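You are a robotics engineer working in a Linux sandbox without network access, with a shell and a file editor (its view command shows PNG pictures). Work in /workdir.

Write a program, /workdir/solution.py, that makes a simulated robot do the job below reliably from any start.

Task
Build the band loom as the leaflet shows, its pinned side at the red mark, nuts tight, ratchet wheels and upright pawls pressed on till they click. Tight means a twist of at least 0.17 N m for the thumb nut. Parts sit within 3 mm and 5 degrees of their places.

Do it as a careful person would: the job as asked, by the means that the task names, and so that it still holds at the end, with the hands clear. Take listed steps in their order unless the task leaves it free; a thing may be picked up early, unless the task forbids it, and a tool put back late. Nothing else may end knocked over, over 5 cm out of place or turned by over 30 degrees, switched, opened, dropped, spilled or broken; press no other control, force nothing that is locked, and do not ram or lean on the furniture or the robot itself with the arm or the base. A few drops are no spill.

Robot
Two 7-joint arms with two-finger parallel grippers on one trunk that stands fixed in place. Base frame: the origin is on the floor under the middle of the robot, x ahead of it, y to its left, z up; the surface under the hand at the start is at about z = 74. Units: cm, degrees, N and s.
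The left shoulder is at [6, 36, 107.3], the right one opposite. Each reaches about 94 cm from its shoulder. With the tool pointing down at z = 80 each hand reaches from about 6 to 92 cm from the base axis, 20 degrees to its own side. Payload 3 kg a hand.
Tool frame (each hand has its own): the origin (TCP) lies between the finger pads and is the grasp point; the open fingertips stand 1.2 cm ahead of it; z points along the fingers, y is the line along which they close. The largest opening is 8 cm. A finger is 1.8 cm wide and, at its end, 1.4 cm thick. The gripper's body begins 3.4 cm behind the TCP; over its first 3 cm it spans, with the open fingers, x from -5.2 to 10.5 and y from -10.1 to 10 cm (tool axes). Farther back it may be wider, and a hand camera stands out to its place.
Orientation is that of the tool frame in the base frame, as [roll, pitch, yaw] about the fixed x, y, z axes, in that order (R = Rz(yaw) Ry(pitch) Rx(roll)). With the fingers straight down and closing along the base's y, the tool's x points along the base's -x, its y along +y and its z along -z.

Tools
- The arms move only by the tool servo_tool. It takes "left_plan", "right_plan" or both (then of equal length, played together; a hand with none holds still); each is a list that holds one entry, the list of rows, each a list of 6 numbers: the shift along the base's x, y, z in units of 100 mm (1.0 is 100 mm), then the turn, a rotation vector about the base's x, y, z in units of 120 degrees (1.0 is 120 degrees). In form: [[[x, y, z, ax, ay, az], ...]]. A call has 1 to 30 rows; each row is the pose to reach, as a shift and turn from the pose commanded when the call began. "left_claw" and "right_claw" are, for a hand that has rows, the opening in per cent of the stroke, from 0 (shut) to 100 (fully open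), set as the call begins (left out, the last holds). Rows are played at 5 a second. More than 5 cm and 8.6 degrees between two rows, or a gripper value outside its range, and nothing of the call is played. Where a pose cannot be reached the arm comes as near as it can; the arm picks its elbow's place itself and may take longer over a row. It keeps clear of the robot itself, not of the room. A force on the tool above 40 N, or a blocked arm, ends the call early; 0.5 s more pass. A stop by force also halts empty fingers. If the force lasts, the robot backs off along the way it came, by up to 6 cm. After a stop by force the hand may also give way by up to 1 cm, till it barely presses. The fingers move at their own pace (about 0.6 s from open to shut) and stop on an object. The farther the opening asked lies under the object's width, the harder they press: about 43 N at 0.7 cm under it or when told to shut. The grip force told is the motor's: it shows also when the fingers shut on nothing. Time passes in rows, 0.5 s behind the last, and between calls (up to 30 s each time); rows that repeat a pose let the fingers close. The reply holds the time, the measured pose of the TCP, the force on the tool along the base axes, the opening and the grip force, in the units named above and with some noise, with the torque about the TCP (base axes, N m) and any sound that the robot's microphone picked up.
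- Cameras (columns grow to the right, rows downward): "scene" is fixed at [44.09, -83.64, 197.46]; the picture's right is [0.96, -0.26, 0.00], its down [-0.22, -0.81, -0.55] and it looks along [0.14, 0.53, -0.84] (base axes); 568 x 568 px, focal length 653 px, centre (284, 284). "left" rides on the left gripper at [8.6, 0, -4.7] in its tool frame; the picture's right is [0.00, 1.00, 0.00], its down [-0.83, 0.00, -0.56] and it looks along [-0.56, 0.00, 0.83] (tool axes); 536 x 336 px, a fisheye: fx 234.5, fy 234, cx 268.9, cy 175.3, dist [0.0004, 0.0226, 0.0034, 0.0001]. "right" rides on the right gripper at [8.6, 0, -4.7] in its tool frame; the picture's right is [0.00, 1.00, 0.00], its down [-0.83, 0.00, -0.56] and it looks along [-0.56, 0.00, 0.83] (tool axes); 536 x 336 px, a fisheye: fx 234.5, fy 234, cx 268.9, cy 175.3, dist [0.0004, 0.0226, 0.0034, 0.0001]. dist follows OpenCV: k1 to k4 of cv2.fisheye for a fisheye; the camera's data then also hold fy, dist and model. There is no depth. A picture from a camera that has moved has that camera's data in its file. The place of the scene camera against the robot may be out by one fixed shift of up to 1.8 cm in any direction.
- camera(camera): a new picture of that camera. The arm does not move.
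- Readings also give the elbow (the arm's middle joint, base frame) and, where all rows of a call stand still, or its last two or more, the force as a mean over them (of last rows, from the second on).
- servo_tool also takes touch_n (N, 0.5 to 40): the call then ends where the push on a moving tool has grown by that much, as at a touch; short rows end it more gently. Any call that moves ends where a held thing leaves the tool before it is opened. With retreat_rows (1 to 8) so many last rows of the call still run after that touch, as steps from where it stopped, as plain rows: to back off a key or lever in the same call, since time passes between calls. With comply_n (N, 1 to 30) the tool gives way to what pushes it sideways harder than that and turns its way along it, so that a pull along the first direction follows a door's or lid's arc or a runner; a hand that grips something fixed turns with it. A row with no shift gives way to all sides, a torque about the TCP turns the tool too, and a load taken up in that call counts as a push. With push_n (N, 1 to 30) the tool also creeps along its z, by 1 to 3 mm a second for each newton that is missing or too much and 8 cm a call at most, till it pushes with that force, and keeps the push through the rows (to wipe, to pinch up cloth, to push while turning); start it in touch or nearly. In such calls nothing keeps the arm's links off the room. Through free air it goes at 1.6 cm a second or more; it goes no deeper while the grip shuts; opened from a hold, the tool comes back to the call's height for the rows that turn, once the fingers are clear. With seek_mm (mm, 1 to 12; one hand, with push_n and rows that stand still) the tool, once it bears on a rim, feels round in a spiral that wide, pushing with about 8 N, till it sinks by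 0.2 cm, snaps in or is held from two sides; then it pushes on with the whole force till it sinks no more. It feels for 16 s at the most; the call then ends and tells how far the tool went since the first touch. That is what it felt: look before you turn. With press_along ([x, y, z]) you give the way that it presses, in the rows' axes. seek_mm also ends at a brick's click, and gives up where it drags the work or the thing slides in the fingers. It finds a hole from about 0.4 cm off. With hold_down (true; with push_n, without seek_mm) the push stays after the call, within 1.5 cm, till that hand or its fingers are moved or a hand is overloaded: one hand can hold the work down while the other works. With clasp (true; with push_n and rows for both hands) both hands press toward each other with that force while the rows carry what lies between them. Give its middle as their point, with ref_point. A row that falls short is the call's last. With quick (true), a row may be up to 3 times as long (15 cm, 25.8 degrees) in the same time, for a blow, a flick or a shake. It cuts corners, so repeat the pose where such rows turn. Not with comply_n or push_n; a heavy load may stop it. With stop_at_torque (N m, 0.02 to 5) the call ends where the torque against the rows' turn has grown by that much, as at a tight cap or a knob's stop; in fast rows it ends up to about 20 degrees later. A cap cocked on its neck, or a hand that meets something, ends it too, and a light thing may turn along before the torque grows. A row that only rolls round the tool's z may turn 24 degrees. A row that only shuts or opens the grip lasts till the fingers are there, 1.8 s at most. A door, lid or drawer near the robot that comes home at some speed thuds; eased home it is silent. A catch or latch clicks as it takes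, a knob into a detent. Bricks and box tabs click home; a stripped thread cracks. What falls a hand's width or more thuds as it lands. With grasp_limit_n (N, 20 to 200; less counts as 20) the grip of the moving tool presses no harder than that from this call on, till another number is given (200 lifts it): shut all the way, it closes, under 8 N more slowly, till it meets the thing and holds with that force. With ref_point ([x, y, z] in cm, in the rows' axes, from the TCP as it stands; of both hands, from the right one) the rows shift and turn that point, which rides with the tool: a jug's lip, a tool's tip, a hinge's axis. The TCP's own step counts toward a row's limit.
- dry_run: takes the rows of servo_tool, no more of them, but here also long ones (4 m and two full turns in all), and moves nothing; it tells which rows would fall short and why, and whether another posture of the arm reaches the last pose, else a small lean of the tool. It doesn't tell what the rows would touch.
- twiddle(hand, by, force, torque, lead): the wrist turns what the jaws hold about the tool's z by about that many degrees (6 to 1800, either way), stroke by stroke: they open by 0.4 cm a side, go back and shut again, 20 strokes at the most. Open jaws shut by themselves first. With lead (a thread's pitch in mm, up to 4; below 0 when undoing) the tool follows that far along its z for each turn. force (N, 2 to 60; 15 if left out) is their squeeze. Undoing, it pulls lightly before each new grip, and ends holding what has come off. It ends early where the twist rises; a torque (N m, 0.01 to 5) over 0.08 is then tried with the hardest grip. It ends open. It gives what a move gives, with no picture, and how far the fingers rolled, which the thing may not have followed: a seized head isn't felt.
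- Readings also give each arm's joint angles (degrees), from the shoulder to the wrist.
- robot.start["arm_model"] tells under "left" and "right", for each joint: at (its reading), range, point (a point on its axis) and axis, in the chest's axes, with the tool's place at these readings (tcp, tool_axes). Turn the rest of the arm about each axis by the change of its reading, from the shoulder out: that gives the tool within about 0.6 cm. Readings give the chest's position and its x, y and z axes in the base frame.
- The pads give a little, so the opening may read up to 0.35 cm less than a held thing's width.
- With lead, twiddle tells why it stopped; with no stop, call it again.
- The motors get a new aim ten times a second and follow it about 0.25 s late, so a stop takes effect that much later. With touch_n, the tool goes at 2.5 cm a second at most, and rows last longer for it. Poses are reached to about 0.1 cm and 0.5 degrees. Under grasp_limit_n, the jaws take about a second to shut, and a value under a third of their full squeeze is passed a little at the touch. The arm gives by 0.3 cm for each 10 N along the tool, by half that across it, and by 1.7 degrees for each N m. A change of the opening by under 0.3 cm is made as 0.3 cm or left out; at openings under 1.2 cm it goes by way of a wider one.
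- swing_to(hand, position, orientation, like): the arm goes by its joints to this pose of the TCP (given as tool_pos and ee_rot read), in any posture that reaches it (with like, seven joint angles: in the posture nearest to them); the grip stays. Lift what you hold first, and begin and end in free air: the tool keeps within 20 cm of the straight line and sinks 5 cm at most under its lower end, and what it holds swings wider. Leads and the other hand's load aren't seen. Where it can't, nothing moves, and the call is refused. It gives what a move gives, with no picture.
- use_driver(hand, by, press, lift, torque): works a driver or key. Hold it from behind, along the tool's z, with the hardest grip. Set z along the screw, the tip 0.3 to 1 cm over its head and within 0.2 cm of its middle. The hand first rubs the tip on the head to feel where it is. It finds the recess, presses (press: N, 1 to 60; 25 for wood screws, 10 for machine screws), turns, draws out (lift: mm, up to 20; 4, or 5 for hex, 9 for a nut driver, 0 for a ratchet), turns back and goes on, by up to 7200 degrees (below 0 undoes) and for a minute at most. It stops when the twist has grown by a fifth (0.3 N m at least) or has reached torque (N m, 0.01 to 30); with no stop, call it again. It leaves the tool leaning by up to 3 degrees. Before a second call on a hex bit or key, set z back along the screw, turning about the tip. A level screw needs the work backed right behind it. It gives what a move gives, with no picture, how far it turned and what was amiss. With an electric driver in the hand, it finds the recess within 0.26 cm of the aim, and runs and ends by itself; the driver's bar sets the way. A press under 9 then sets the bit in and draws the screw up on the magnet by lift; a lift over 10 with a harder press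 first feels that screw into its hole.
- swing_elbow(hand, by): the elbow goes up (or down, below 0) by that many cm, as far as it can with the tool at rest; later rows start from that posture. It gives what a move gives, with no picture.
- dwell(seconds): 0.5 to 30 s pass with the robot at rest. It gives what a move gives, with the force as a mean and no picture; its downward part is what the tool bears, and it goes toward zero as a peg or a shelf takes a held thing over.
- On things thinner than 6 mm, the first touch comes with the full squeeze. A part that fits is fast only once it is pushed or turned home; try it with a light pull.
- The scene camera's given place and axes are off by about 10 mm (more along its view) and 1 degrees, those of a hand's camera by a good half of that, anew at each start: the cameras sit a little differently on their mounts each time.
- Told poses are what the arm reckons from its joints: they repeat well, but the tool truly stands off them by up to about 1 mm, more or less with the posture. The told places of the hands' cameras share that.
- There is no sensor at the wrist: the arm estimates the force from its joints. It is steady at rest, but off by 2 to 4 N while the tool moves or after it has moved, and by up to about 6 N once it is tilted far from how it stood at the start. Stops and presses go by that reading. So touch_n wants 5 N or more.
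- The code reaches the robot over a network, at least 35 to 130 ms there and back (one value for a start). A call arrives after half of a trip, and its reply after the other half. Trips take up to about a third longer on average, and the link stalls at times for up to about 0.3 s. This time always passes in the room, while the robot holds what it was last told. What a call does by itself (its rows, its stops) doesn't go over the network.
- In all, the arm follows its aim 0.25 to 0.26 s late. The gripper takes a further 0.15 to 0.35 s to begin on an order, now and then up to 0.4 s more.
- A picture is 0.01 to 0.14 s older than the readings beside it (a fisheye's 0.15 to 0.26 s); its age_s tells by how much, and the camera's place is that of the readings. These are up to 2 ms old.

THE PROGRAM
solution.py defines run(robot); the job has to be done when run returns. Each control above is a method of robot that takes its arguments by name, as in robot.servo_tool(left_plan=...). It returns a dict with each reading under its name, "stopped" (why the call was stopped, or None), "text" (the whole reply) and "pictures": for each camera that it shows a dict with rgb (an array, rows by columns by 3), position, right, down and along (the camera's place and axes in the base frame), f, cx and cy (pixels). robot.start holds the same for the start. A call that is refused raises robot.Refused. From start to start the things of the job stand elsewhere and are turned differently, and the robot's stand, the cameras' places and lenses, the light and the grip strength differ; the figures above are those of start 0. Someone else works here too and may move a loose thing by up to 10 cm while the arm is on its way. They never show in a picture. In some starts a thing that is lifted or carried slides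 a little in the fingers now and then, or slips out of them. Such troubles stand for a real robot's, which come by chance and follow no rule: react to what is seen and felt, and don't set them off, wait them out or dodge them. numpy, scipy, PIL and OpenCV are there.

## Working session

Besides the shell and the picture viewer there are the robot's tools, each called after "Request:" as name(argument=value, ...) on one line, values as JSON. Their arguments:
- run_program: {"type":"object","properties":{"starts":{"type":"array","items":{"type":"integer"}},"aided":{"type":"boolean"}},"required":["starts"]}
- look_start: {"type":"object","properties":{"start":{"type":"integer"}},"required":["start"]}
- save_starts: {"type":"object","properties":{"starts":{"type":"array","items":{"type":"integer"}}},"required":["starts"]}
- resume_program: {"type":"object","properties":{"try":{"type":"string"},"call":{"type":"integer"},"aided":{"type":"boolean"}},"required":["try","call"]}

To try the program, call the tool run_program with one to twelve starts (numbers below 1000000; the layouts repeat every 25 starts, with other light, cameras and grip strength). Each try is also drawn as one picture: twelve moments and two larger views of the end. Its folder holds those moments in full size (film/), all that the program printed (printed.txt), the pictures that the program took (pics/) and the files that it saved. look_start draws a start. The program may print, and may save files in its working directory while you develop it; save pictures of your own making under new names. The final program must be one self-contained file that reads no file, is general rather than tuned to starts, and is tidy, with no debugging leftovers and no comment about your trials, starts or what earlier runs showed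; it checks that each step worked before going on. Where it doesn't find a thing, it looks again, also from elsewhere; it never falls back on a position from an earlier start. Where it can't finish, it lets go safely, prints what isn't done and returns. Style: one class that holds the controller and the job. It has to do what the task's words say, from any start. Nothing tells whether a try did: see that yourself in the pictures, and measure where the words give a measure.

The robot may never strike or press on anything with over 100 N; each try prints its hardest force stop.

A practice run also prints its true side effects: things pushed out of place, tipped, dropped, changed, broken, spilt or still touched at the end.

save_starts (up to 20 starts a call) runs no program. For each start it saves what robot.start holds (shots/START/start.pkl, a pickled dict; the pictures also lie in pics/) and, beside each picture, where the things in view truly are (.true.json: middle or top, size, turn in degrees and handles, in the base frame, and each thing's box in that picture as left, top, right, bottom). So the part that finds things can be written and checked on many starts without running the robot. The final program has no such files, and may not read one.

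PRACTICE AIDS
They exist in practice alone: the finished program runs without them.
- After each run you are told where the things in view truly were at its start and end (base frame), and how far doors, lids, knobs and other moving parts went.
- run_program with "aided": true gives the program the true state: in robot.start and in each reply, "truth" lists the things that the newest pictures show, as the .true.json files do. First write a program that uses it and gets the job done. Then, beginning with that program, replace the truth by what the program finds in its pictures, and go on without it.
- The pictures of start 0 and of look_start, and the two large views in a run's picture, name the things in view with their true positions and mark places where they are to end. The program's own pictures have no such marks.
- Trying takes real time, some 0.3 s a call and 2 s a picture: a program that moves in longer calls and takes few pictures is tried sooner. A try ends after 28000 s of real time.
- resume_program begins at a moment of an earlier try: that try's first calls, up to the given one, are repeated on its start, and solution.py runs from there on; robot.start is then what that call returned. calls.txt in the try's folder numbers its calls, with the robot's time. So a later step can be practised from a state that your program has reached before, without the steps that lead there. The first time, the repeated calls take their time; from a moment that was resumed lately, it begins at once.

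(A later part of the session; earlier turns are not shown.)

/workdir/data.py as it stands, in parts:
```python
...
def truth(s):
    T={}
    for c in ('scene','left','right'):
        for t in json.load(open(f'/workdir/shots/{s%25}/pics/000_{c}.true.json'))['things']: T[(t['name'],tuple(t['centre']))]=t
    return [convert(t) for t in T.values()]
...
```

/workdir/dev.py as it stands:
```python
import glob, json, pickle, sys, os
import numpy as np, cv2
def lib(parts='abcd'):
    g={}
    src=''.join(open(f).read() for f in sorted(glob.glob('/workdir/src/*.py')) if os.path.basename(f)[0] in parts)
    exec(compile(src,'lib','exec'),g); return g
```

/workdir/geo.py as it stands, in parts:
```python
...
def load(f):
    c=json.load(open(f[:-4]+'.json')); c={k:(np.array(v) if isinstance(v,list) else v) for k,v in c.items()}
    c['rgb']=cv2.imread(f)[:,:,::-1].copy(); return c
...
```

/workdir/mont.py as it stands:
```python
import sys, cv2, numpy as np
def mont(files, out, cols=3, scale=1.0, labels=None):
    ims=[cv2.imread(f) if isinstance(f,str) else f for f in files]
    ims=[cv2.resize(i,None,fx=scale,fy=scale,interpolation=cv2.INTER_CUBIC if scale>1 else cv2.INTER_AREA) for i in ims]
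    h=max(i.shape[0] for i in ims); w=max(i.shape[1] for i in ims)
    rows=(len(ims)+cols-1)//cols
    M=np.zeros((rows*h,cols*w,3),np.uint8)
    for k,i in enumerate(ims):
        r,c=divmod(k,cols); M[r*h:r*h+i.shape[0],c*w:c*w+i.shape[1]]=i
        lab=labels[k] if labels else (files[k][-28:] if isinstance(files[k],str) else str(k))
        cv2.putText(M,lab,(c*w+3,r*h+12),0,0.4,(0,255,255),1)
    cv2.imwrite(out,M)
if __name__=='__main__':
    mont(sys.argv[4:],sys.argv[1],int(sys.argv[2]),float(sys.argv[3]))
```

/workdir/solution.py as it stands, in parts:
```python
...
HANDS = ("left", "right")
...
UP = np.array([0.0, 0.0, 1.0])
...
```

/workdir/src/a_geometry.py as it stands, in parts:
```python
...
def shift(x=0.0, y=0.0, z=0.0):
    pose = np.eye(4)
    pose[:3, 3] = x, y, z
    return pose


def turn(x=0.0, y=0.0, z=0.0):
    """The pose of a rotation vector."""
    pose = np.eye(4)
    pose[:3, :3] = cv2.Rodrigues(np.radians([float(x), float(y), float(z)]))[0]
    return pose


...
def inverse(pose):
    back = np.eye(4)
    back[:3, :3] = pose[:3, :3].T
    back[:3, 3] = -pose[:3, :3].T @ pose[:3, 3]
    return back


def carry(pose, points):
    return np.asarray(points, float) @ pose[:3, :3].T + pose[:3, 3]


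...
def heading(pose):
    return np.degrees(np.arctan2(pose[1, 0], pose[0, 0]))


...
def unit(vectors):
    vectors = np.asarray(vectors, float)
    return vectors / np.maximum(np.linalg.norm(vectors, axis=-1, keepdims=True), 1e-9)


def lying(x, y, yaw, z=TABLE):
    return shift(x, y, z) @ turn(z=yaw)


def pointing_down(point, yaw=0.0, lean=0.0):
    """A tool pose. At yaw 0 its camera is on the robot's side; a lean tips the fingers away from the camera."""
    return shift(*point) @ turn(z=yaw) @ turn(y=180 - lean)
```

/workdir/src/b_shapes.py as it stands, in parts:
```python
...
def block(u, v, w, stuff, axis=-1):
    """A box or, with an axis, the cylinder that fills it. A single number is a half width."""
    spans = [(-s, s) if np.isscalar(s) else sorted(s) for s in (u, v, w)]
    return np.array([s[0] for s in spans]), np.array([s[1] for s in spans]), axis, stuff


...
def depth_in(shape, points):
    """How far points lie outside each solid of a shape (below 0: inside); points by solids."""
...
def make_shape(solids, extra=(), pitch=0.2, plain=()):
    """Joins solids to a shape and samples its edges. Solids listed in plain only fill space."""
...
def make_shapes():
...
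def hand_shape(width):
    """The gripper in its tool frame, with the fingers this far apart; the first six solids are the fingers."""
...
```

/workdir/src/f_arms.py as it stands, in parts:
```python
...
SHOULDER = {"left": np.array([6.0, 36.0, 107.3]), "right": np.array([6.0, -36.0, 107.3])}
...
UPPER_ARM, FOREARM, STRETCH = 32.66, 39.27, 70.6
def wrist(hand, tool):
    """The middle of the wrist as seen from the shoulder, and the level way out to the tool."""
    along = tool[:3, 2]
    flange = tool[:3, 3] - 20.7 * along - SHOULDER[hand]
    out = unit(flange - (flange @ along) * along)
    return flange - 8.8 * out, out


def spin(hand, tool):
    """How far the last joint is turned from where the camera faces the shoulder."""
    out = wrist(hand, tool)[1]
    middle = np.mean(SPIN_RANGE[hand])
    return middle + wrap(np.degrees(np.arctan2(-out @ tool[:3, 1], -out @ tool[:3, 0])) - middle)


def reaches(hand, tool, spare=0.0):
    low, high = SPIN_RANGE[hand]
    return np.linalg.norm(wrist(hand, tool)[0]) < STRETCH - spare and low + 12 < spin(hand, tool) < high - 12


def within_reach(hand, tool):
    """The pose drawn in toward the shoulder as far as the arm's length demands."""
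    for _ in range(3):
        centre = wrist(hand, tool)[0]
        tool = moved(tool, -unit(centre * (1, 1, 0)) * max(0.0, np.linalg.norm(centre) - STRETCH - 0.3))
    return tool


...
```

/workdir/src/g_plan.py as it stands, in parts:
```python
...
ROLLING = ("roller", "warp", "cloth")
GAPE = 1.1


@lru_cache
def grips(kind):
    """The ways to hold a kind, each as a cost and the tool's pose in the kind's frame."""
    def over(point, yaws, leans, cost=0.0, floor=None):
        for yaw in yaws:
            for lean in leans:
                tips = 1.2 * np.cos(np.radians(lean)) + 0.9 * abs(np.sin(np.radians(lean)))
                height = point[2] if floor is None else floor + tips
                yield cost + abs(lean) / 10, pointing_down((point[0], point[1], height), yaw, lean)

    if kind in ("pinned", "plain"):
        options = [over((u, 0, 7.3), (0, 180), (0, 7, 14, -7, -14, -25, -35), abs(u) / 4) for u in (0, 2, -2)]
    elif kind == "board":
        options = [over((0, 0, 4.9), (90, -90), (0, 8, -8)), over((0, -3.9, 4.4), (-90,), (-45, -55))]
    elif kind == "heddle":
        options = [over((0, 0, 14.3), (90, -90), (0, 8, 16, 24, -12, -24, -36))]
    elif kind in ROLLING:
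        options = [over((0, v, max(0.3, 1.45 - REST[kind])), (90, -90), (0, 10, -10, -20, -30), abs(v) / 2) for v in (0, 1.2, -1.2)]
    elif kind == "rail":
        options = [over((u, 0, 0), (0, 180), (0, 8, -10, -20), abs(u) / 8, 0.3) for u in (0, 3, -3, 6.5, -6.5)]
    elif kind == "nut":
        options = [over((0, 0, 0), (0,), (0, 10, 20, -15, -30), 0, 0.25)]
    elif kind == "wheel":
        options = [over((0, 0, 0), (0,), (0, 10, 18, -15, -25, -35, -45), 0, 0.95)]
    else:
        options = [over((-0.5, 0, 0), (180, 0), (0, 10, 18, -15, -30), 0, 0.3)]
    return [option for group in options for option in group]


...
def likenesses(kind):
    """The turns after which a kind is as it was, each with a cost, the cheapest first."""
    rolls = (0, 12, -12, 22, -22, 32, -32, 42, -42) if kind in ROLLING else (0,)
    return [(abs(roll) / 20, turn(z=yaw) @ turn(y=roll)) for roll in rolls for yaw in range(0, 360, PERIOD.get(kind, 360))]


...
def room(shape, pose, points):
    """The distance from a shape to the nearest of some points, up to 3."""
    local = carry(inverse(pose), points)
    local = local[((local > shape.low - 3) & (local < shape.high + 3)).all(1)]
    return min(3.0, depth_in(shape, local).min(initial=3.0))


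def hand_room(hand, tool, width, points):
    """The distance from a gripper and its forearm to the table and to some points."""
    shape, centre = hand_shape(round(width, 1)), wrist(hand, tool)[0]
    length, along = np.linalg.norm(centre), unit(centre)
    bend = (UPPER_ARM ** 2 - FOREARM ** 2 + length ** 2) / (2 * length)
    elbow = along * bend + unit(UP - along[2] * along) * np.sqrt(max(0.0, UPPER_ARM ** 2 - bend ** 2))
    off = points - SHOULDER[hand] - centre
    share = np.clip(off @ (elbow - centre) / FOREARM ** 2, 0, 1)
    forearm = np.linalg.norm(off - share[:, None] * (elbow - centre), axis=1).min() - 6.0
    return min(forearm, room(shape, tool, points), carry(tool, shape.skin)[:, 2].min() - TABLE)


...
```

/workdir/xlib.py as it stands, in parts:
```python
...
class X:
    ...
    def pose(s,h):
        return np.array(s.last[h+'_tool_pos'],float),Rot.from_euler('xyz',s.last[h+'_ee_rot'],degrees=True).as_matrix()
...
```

```bash
cd /workdir && cat > t15.py <<'E'
from data import *
S=make_shapes()
SC=pickle.load(open('scenes.pkl','rb'))
def why(hand,part,pose,hold,things):
    tool=pose@hold; out=[]
    if not reaches(hand,tool): return 'reach %.1f spin %.0f'%(np.linalg.norm(wrist(hand,tool)[0]),spin(hand,tool))
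    sh=hand_shape(round(WIDTH[part.kind]+GAPE,1))
    for t in things:
        pts=carry(t.pose,t.shape.skin)
        d=depth_in(sh,carry(inverse(tool),pts))
        if d.min()<.15: out.append('%s/s%d %.2f'%(t.kind,d.min(0).argmin(),d.min()))
        elif hand_room(hand,tool,WIDTH[part.kind]+GAPE,pts)<.12: out.append('%s/arm-or-table %.2f'%(t.kind,hand_room(hand,tool,WIDTH[part.kind]+GAPE,pts))); 
    return ' '.join(out[:3]) or 'ok'
def scene(s,gone):
    sc=SC[s]; things=[Record(kind=k,shape=S[k],pose=p) for k,p in sc['things']]
    things[0].pose=lying(sc['edge']+7.3,things[0].pose[1,3],-90)
    for kind,seat in SEATS[:gone]:
        t=[t for t in things if t.kind==kind and not hasattr(t,'ok')][0]; t.ok=1; t.pose=things[0].pose@seat
    return things
if __name__=='__main__':
  for s,kind,gone in ((1,'board',2),(3,'board',2),(10,'plain',1),(1,'wheel',15),(3,'wheel',15)):
    things=scene(s,gone)
    for t in [t for t in things if t.kind==kind]:
        print(s,kind,t.pose[:2,3].round(),round(heading(t.pose)))
        hand='left' if t.pose[1,3]>0 else 'right'
        if kind=='wheel' and t.pose[0,3]<90: continue
        for n,(c,g) in enumerate(grips(kind)):
            if kind=='board' and n<6 or kind=='plain' and n>=14: continue
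            r=[why(hand,t,t.pose,l@g,things) for _,l in likenesses(kind)[::3 if kind=='wheel' else 1]]
            print('   ',n,[x for x in r if 'reach' not in x] or r[0])
E
python3 t15.py
```

```text
1 board [73. 42.] -107
    6 reach 47.6 spin 130
    7 reach 47.5 spin 112
1 board [75. 47.] -106
    6 reach 49.6 spin 126
    7 reach 49.4 spin 109
3 board [82. 29.] -107
    6 reach 55.8 spin -207
    7 reach 55.9 spin -221
3 board [84. 34.] -107
    6 reach 56.9 spin -214
    7 reach 56.8 spin 131
10 plain [78. 19.] 179
    0 ['heddle/s7 -0.27']
    1 ['heddle/s7 -0.21']
    2 reach 70.9 spin -168
    3 ['heddle/s8 -0.38']
    4 ['heddle/s8 -0.45']
    5 ['heddle/s8 -0.57']
    6 ['plain/s9 -0.39 heddle/s8 -0.63']
    7 ['heddle/s7 -0.27']
    8 ['heddle/s8 -0.38']
    9 ['heddle/s8 -0.45']
    10 ['heddle/s7 -0.21']
    11 reach 70.9 spin 12
    12 reach 75.1 spin 12
    13 reach 78.9 spin 12
1 wheel [ 93. -36.] 0
    0 reach 78.8 spin -0
    1 reach 75.7 spin -0
    2 reach 73.5 spin -0
    3 reach 84.3 spin -0
    4 reach 88.1 spin -0
    5 ['ok']
    6 ['ok']
1 wheel [ 92. -15.] 0
    0 reach 80.3 spin -14
    1 reach 77.2 spin -15
    2 reach 75.1 spin -16
    3 reach 85.5 spin -13
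    4 reach 89.3 spin -13
    5 reach 93.1 spin -13
    6 reach 96.9 spin -14
3 wheel [ 92. -34.] 0
    0 reach 77.7 spin -2
    1 reach 74.5 spin -2
    2 reach 72.4 spin -2
    3 reach 83.1 spin -1
    4 reach 86.9 spin -1
    5 ['base/arm-or-table -2.23 rail/arm-or-table -2.14 nut/arm-or-table -2.88']
    6 ['base/arm-or-table -3.25 plain/arm-or-table -1.47 rail/arm-or-table -4.20']
3 wheel [ 89. -53.] -1
```

```bash
cd /workdir && cat > t16.py <<'E'
from data import *
for s in range(25):
    T=truth(s); f=lambda k:[p for kk,p in T if kk==k]
    def d(p): return min(np.linalg.norm(p[:2,3]-SHOULDER[h][:2]) for h in HANDS)
    b=f('base')
    def xy(k): return ' '.join('(%.0f,%.0f,%.0f)'%(*p[:2,3],heading(p)) for p in f(k))
    print(s,'base',xy('base'),'wheels',' '.join('(%.0f,%.0f)d%.1f'%(*p[:2,3],d(p)) for p in f('wheel')),'plain',xy('plain'),'hed',xy('heddle'),'warp',xy('warp'),'pawl',' '.join('(%.0f,%.0f)'%tuple(p[:2,3]) for p in f('pawl')))
E
python3 t16.py; python3 -c "
import pickle;st=pickle.load(open('/workdir/shots/0/start.pkl','rb'));print(st['arm_model']['right']['range'],st['arm_model']['left']['range'])"
```

```text
0 base (72,-10,-90) wheels (87,-22)d82.2 (88,-45)d82.5 plain (72,18,179) hed (78,29,-91) warp (71,-32,-98) pawl (56,24) (66,32)
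1 base (76,-0,-88) wheels (92,-15)d88.5 (93,-36)d87.0 plain (73,27,180) hed (72,38,-106) warp (67,-24,-90) pawl (59,41) (56,51)
2 base (73,-9,-84) wheels (88,-35)d82.0 (89,-50)d84.0 plain (68,19,176) hed (73,29,-107) warp (74,-35,-97) pawl (57,26) (64,31)
3 base (76,-16,-90) wheels (92,-34)d85.9 (90,-53)d85.2 plain (81,13,-175) hed (81,24,-107) warp (76,-41,-85) pawl (62,17) (62,38)
4 base (72,-10,-90) wheels (87,-24)d82.1 (84,-37)d77.9 plain (70,18,175) hed (68,29,-84) warp (69,-32,-90) pawl (55,25) (59,38)
5 base (75,-5,-89) wheels (87,-32)d81.5 (80,-31)d74.0 plain (72,22,-179) hed (84,29,-76) warp (69,-29,-88) pawl (67,33) (72,37)
6 base (76,-15,-91) wheels (84,-38)d77.6 (81,-48)d76.3 plain (71,13,179) hed (74,25,-118) warp (71,-40,-97) pawl (55,23) (58,28)
7 base (78,-11,-86) wheels (80,-36)d74.1 (91,-47)d85.9 plain (77,19,-173) hed (73,28,-92) warp (68,-33,-89) pawl (60,32) (62,45)
8 base (76,-6,-86) wheels (92,-28)d86.6 (92,-36)d85.7 plain (71,23,-178) hed (74,34,-113) warp (71,-29,-84) pawl (62,32) (61,40)
9 base (77,3,-91) wheels (89,-20)d84.2 (88,-37)d81.8 plain (79,32,178) hed (78,45,-102) warp (74,-18,-90) pawl (65,43) (65,51)
10 base (80,-10,-83) wheels (87,-35)d81.2 (90,-51)d85.1 plain (78,19,179) hed (75,29,-88) warp (75,-35,-98) pawl (64,26) (64,36)
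11 base (73,-6,93) wheels (90,-20)d85.4 (92,-38)d86.3 plain (73,24,-179) hed (77,32,-114) warp (70,-27,-89) pawl (62,35) (63,47)
12 base (72,-16,-87) wheels (91,-50)d86.0 (81,-40)d74.8 plain (69,13,-174) hed (75,21,-76) warp (69,-38,-90) pawl (64,23) (61,32)
13 base (80,-9,-95) wheels (87,-34)d81.2 (89,-45)d83.4 plain (70,18,180) hed (80,24,-88) warp (71,-32,-105) pawl (61,27) (69,39)
14 base (73,-6,-94) wheels (89,-26)d83.6 (88,-36)d82.3 plain (78,23,175) hed (84,31,-91) warp (70,-30,-83) pawl (59,33) (56,27)
15 base (74,-10,-82) wheels (82,-37)d76.2 (95,-41)d88.8 plain (71,19,-175) hed (68,29,-74) warp (70,-37,-94) pawl (57,28) (56,40)
16 base (83,-5,-91) wheels (86,-36)d80.4 (78,-52)d73.3 plain (68,22,-180) hed (77,32,-79) warp (72,-26,-88) pawl (59,31) (66,37)
17 base (78,-10,-93) wheels (88,-38)d81.6 (87,-48)d82.2 plain (73,19,-173) hed (74,30,-60) warp (70,-33,-67) pawl (57,26) (58,31)
18 base (82,6,-86) wheels (80,-16)d77.1 (87,-21)d82.7 plain (70,34,180) hed (86,41,-77) warp (70,-18,-93) pawl (75,45) (56,47)
19 base (79,-10,-61) wheels (92,-32)d85.6 (82,-47)d76.5 plain (70,18,180) hed (79,29,-78) warp (69,-32,-90) pawl (62,31) (58,41)
20 base (72,4,-87) wheels (86,-9)d84.6 (93,-31)d87.2 plain (70,34,180) hed (73,41,-95) warp (69,-18,-94) pawl (60,41) (60,57)
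21 base (75,-4,-89) wheels (87,-24)d82.1 (87,-31)d81.6 plain (68,23,-179) hed (80,34,-65) warp (72,-27,-100) pawl (63,33) (57,31)
22 base (79,-15,-117) wheels (84,-43)d78.5 (84,-51)d79.1 plain (72,13,180) hed (81,23,-128) warp (70,-37,-92) pawl (67,21) (67,32)
23 base (80,6,-89) wheels (85,-20)d80.9 (88,-33)d81.8 plain (72,34,177) hed (84,42,-79) warp (72,-17,-86) pawl (65,44) (68,54)
24 base (81,-16,-100) wheels (86,-42)d80.3 (89,-54)d84.7 plain (74,14,-177) hed (78,22,-95) warp (74,-41,-111) pawl (56,23) (68,39)
[[-164.0, 164.0], [-99.0, 99.0], [-164.0, 164.0], [6.0, 174.0], [-164.0, 164.0], [-33.0, 179.0], [-209.0, 119.0]] [[-164.0, 164.0], [-99.0, 99.0], [-164.0, 164.0], [6.0, 174.0], [-164.0, 164.0], [-33.0, 179.0], [-209.0, 119.0]]
```

```bash
cd /workdir && cat runs/008_start3/printed.txt | cut -c1-260; python3 -c "
import pickle,numpy as np
st=pickle.load(open('/workdir/shots/0/start.pkl','rb'))
for h in ('left','right'):
    m=st['arm_model'][h]; print(h); 
    for k in m: print(' ',k,np.round(m[k],2).tolist())
print(st['arm_model'].keys())
"; cat runs/008_start3/calls.txt | cut -c1-200 | head -8
```

```text
left
  at [10.22, 7.92, 4.92, 112.09, -0.75, 60.03, 15.49]
  range [[-164.0, 164.0], [-99.0, 99.0], [-164.0, 164.0], [6.0, 174.0], [-164.0, 164.0], [-33.0, 179.0], [-209.0, 119.0]]
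  point [[6.0, 36.0, 0.0], [6.0, 36.0, 0.0], [10.29, 35.23, 31.3], [18.17, 33.09, 30.17], [54.23, 23.21, 18.12], [54.23, 23.21, 18.12], [62.71, 20.86, 7.42]]
  axis [[0.0, 0.0, -1.0], [0.18, 0.98, 0.0], [-0.14, 0.02, -0.99], [0.26, 0.97, -0.01], [-0.83, 0.23, 0.5], [0.27, 0.96, -0.0], [0.0, 0.0, 1.0]]
1 2.8 s servo_tool
2 2.8 s camera
3 2.9 s camera
4 5.6 s servo_tool
5 5.7 s camera
6 5.7 s camera
7 11.1 s servo_tool
8 12.6 s servo_toolTraceback (most recent call last):
  File "<string>", line 6, in <module>
    for k in m: print(' ',k,np.round(m[k],2).tolist())
                            ~~~~~~~~^^^^^^^^
    return _wrapfunc(a, 'round', decimals=decimals, out=out)
    return _wrapit(obj, method, *args, **kwds)
    result = getattr(arr, method)(*args, **kwds)
numpy._core._exceptions._UFuncOutputCastingError: Cannot cast ufunc 'multiply' output from dtype('float64') to dtype('bool') with casting rule 'same_kind'
```

```bash
cd /workdir && cat runs/007_start0/printed.txt runs/007_start1/printed.txt | cut -c1-260; python3 -c "
import pickle,numpy as np
st=pickle.load(open('/workdir/shots/0/start.pkl','rb'))
for h in ('left','right'):
    m=st['arm_model'][h]; print(h); 
    for k in m: print(' ',k,m[k])
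" | cut -c1-330; cat runs/008_start3/solution.py | tail -22 | cut -c1-200
```

```text
True [([0.02, 0.02, 0.0, -0.1, 0.0, 0.0], -15, -15.1), ([-0.01, 0.04, 0.01, 0.0, -0.1, -0.0], -15, 15.0)]
True [([-0.02, 0.0, -0.01, 0.0, 0.0, 0.1], 23, 23.8), ([0.03, -0.02, 0.04, 0.0, -0.1, 0.1], 25, -25.9)]
True [([0.01, 0.0, -0.02, 0.1, 0.1, 0.03], -156, -141.2), ([0.01, 0.01, -0.03, -0.1, -0.0, -0.03], 194, -194.1)]
True [([-0.01, 0.02, 0.01, 0.0, 0.1, -0.0], -187, -182.3), ([-0.01, 0.0, -0.01, -0.0, -0.0, 0.0], 164, -153.9)]
True [([-0.04, 0.01, -0.03, 0.0, 0.0, 0.0], -15, -15.1), ([-0.01, 0.02, 0.03, -0.0, 0.0, -0.0], -15, 15.2)]
True [([0.02, -0.03, -0.02, 0.0, 0.0, 0.1], 23, 23.8), ([-0.01, -0.04, 0.03, -0.0, 0.0, -0.0], 25, -26.3)]
True [([-0.03, 0.02, 0.03, -0.1, 0.1, 0.07], -156, -141.2), ([0.03, -0.06, 0.02, -0.1, 0.2, -0.03], 194, -195.7)]
True [([-0.01, 0.0, 0.05, -0.1, 0.1, 0.07], -187, -182.3), ([0.01, 0.0, 0.01, -0.1, 0.1, -0.03], 164, -156.2)]
left
  at [10.22, 7.92, 4.92, 112.09, -0.75, 60.03, 15.49]
  range [[-164.0, 164.0], [-99.0, 99.0], [-164.0, 164.0], [6.0, 174.0], [-164.0, 164.0], [-33.0, 179.0], [-209.0, 119.0]]
  point [[6.0, 36.0, 0.0], [6.0, 36.0, 0.0], [10.29, 35.23, 31.3], [18.17, 33.09, 30.17], [54.23, 23.21, 18.12], [54.23, 23.21, 18.12], [62.71, 20.86, 7.42]]
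  axis [[0.0, 0.0, -1.0], [0.1775, 0.9841, 0.0], [-0.1356, 0.0245, -0.9905], [0.2605, 0.9654, -0.0118], [-0.8347, 0.2313, 0.4997], [0.2668, 0.9637, -0.0004], [0.0002, 0.0004, 1.0]]
  slides [False, False, False, False, False, False, False]
  tcp [62.7, 20.85, -2.58]
  tool_axes [[-1.0, -0.0003, 0.0002], [-0.0003, 1.0, -0.0004], [-0.0002, -0.0004, -1.0]]
right
  at [-0.01, -9.05, 3.65, 127.42, 0.62, 61.5, 3.26]
  range [[-164.0, 164.0], [-99.0, 99.0], [-164.0, 164.0], [6.0, 174.0], [-164.0, 164.0], [-33.0, 179.0], [-209.0, 119.0]]
  point [[6.0, -36.0, 0.0], [6.0, -36.0, 0.0], [1.03, -36.0, 31.21], [9.16, -35.48, 32.5], [46.8, -33.22, 21.5], [46.8, -33.22, 21.5], [55.6, -32.72, 10.82]]
  axis [[0.0, 0.0, 1.0], [0.0002, 1.0, 0.0], [-0.1573, 0.0, 0.9876], [-0.0627, 0.998, -0.01], [0.8783, 0.0504, -0.4754], [-0.0575, 0.9983, -0.0004], [0.0019, -0.0003, -1.0]]
  slides [False, False, False, False, False, False, False]
  tcp [55.62, -32.72, 0.82]
  tool_axes [[-1.0, -0.0006, -0.0019], [-0.0006, 1.0, -0.0003], [0.0019, -0.0003, -1.0]]
                self.aim[hand] = self.tool(hand) if self.readings["stopped"] else path[done - 1]
            if self.readings["stopped"]:
                return False
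        return True

    def look(self, hand):
        picture = self.robot.camera(camera=hand)["pictures"][hand]
        return Record(rgb=picture["rgb"], focus=np.array([picture["f"], picture["fy"]]),
                      centre=np.array([picture["cx"], picture["cy"]]), dist=np.array(picture["dist"]), hand=hand,
                      tool=self.camera_pose(picture) @ inverse(self.told[hand]), mount=self.mount[hand],
                      width=self.readings[hand + "_width"])

def run(robot):
    import pickle
    b=LoomBuilder(robot)
    views=[]
    for spots in (((57, 50, 0, 0), (57, -22, 0, 0)), ((57, 14, 0, 0), (57, -60, 0, 0)),
                  ((72, 8, -180, -18), (74, -52, 180, -18)), ((74, 44, -180, -18), (72, -18, 180, -18))):
        goals={h:pointing_down((x,y,105),yaw,lean) for h,(x,y,yaw,lean) in zip(HANDS,spots)}
        ok=b.play({h:stretch_of(h,b.aim[h],goals[h]) for h in HANDS},rest=2)
        views+=[b.look(h) for h in HANDS]
    pickle.dump(views,open('views.pkl','wb'))
```

```bash
cd /workdir && python3 - <<'E'
s=open('src/g_plan.py').read()
s=s.replace('''abs(u) / 4) for u in (0, 2, -2)]''','''abs(u) / 2) for u in (0, 2, -2, 6.8, -6.8)]''')
s=s.replace('''over((0, -3.9, 4.4), (-90,), (-45, -55))]''','''over((0, -4.2, 4.6), (-90,), (-35, -45)),
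                   over((0, -4.2, 4.6), (90,), (33, 40))]''')
s=s.replace('''(0, 10, 18, -15, -25, -35, -45), 0, 0.95)]''','''(0, 10, 18, -15, -25), 0, 0.95), over((0.9, 0, 0), (0,), (-28, -36, -44), 1, 0.95)]''')
a=s.index('    off = points - SHOULDER[hand] - centre'); b=s.index('    return min(forearm')
s=s[:a]+'''    back = unit(elbow - centre)
    side = unit(np.cross(UP, -back))
    back = back @ turn(*(12 * side))[:3, :3].T
    frame = shift(*(SHOULDER[hand] + centre))
    frame[:3, :3] = np.array([-back, side, np.cross(side, back)]).T
    forearm = room(FOREARM_SHAPE, frame, points)
'''+s[b:]
s=s.replace('''GAPE = 1.1
''','''GAPE = 1.1
FOREARM_SHAPE = make_shape([block(5.0, (-6, 13), 5.0, "arm", 1), block((-30, 0), (-6, 13), 4.5, "arm")], plain=(0, 1))
''')
open('src/g_plan.py','w').write(s)
s=open('src/f_arms.py').read()
s=s.replace('70.6','71.1').replace('low + 12 < spin(hand, tool) < high - 12','low + 8 < spin(hand, tool) < high - 8').replace('- STRETCH - 0.3))','- STRETCH))')
open('src/f_arms.py','w').write(s)
E
python3 - <<'E'
from data import *
t=pointing_down((62.7,20.85,104.7)); c=wrist('left',t)[0]; print(c+SHOULDER['left'])
length, along = np.linalg.norm(c), unit(c)
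bend = (UPPER_ARM ** 2 - FOREARM ** 2 + length ** 2) / (2 * length)
elbow = along * bend + unit(UP - along[2] * along) * np.sqrt(max(0.0, UPPER_ARM ** 2 - bend ** 2))
back=unit(elbow-c); side=unit(np.cross(UP,-back)); print(back, side, back@turn(*(12*side))[:3,:3].T)
E
(python3 t14.py 1 3 22 18 > /tmp/a.txt 2>&1 &  python3 t14.py 10 17 11 19 > /tmp/b.txt 2>&1; wait); cat /tmp/a.txt /tmp/b.txt
```

```text
[ 54.19825347  23.12163069 125.4       ]
[-0.91937709  0.24565367  0.30724591] [ 0.25813985  0.96610756 -0.        ] [-0.83757152  0.22379557  0.49838689]
1 xb 60 yb -1 84s  | pinn L c1.1 l0 | plai L c3.1 l7 | boar L c15.7 l33 R c1.0 l0 | boar L c15.8 l33 R c1.1 l0 | hedd L c1.2 l0 | roll R c3.5 l0 | roll R c3.2 l0 | warp R c5.4 l20 | clot R c1.9 l0 | rail L c1.9 l0 | rail L c1.9 l0 | nut R c1.2 l0 | nut R c1.3 l0 | nut R c1.2 l0 | nut R c1.3 l0 | whee R c18.7 l28 R c1.1 l0 | whee NONE(at [ 92. -15.] src  dst lr) | pawl L c1.0 l0 | pawl L c15.6 l0 R c2.9 l10
3 xb 65 yb -16 70s  | pinn L c2.4 l7 | plai L c4.1 l7 | boar NONE(at [82. 29.] src l dst r) | boar NONE(at [84. 34.] src l dst lr) | hedd L c1.9 l0 | roll R c3.2 l0 | roll R c3.2 l0 | warp R c2.3 l0 | clot R c1.8 l0 | rail L c2.8 l0 | rail L c2.0 l0 | nut R c1.3 l0 | nut R c1.4 l0 | nut R c1.3 l0 | nut R c2.2 l0 | whee R c16.4 l25 R c1.0 l0 | whee R c16.8 l25 R c1.0 l0 | pawl L c0.8 l0 | pawl R c1.0 l0
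22 xb 60 yb -15 69s  | pinn L c1.1 l0 | plai L c1.3 l0 | boar L c15.7 l33 R c1.0 l0 | boar L c15.9 l33 R c1.1 l0 | hedd L c1.2 l0 | roll R c3.3 l0 | roll R c3.2 l0 | warp R c2.4 l0 | clot R c1.9 l0 | rail L c2.0 l0 | rail L c2.0 l0 | nut R c1.3 l0 | nut R c1.3 l0 | nut R c1.2 l0 | nut R c1.3 l0 | whee R c1.7 l0 | whee R c1.8 l10 | pawl L c1.0 l0 | pawl L c1.0 l0
18 xb 60 yb 6 112s  | pinn L c1.1 l0 | plai L c1.1 l0 | boar L c15.9 l33 L c1.1 l0 | boar L c15.8 l33 L c1.0 l0 | hedd L c2.0 l8 | roll NONE(at [ 70. -30.] src r dst l) | roll R c3.3 l0 | warp R c2.6 l0 | clot R c2.0 l0 | rail L c2.0 l0 | rail L c1.9 l0 | nut L c1.3 l0 | nut R c1.3 l0 | nut R c1.3 l0 | nut R c1.4 l0 | whee R c1.0 l0 | whee R c3.2 l18 | pawl L c0.9 l0 | pawl L c1.0 l0
10 xb 65 yb -10 101s  | pinn L c1.1 l0 | plai L c7.4 l14 | boar NONE(at [75. 34.] src l dst r) | boar NONE(at [75. 39.] src l dst lr) | hedd L c1.2 l0 | roll R c3.3 l0 | roll R c3.2 l0 | warp R c2.4 l0 | clot R c1.9 l0 | rail L c2.0 l0 | rail L c2.0 l0 | nut R c1.3 l0 | nut R c1.3 l0 | nut R c1.3 l0 | nut R c14.0 l10 R c1.3 l0 | whee R c2.6 l10 | whee R c17.0 l25 R c1.5 l0 | pawl L c0.8 l0 | pawl L c0.9 l0
17 xb 60 yb -10 76s  | pinn L c1.1 l0 | plai L c4.5 l0 | boar L c15.9 l33 R c1.0 l0 | boar L c16.0 l33 R c1.1 l0 | hedd L c1.3 l0 | roll R c3.2 l0 | roll R c3.2 l0 | warp R c16.4 l23 R c2.0 l0 | clot R c1.8 l0 | rail L c2.0 l0 | rail L c1.9 l0 | nut R c1.3 l0 | nut R c1.3 l0 | nut R c1.3 l0 | nut NONE(at [ 57. -28.] src  dst lr) | whee R c2.8 l10 | whee R c2.8 l18 | pawl L c0.7 l0 | pawl L c1.0 l0
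11 xb 60 yb -6 86s  | pinn L c1.1 l0 | plai L c2.2 l0 | boar L c15.8 l33 R c1.0 l0 | boar L c16.3 l40 R c1.1 l0 | hedd L c1.2 l0 | roll R c3.3 l0 | roll R c3.2 l0 | warp R c2.4 l0 | clot R c1.9 l0 | rail L c1.9 l0 | rail L c1.9 l0 | nut R c1.2 l0 | nut R c1.3 l0 | nut R c1.2 l0 | nut R c1.3 l0 | whee R c16.6 l25 R c0.9 l0 | whee R c17.8 l28 R c0.9 l0 | pawl L c0.8 l0 | pawl L c0.9 l0
19 xb 60 yb -9 77s  | pinn L c1.1 l0 | plai L c1.1 l0 | boar L c15.9 l33 R c1.0 l0 | boar L c15.9 l33 R c1.1 l0 | hedd L c1.3 l0 | roll R c3.3 l0 | roll R c3.2 l0 | warp R c2.4 l0 | clot R c1.9 l0 | rail L c2.0 l0 | rail L c1.9 l0 | nut R c1.3 l0 | nut R c1.3 l0 | nut R c1.3 l0 | nut R c1.4 l0 | whee R c0.9 l0 | whee R c16.5 l25 R c0.9 l0 | pawl L c0.6 l0 | pawl L c0.9 l0
```

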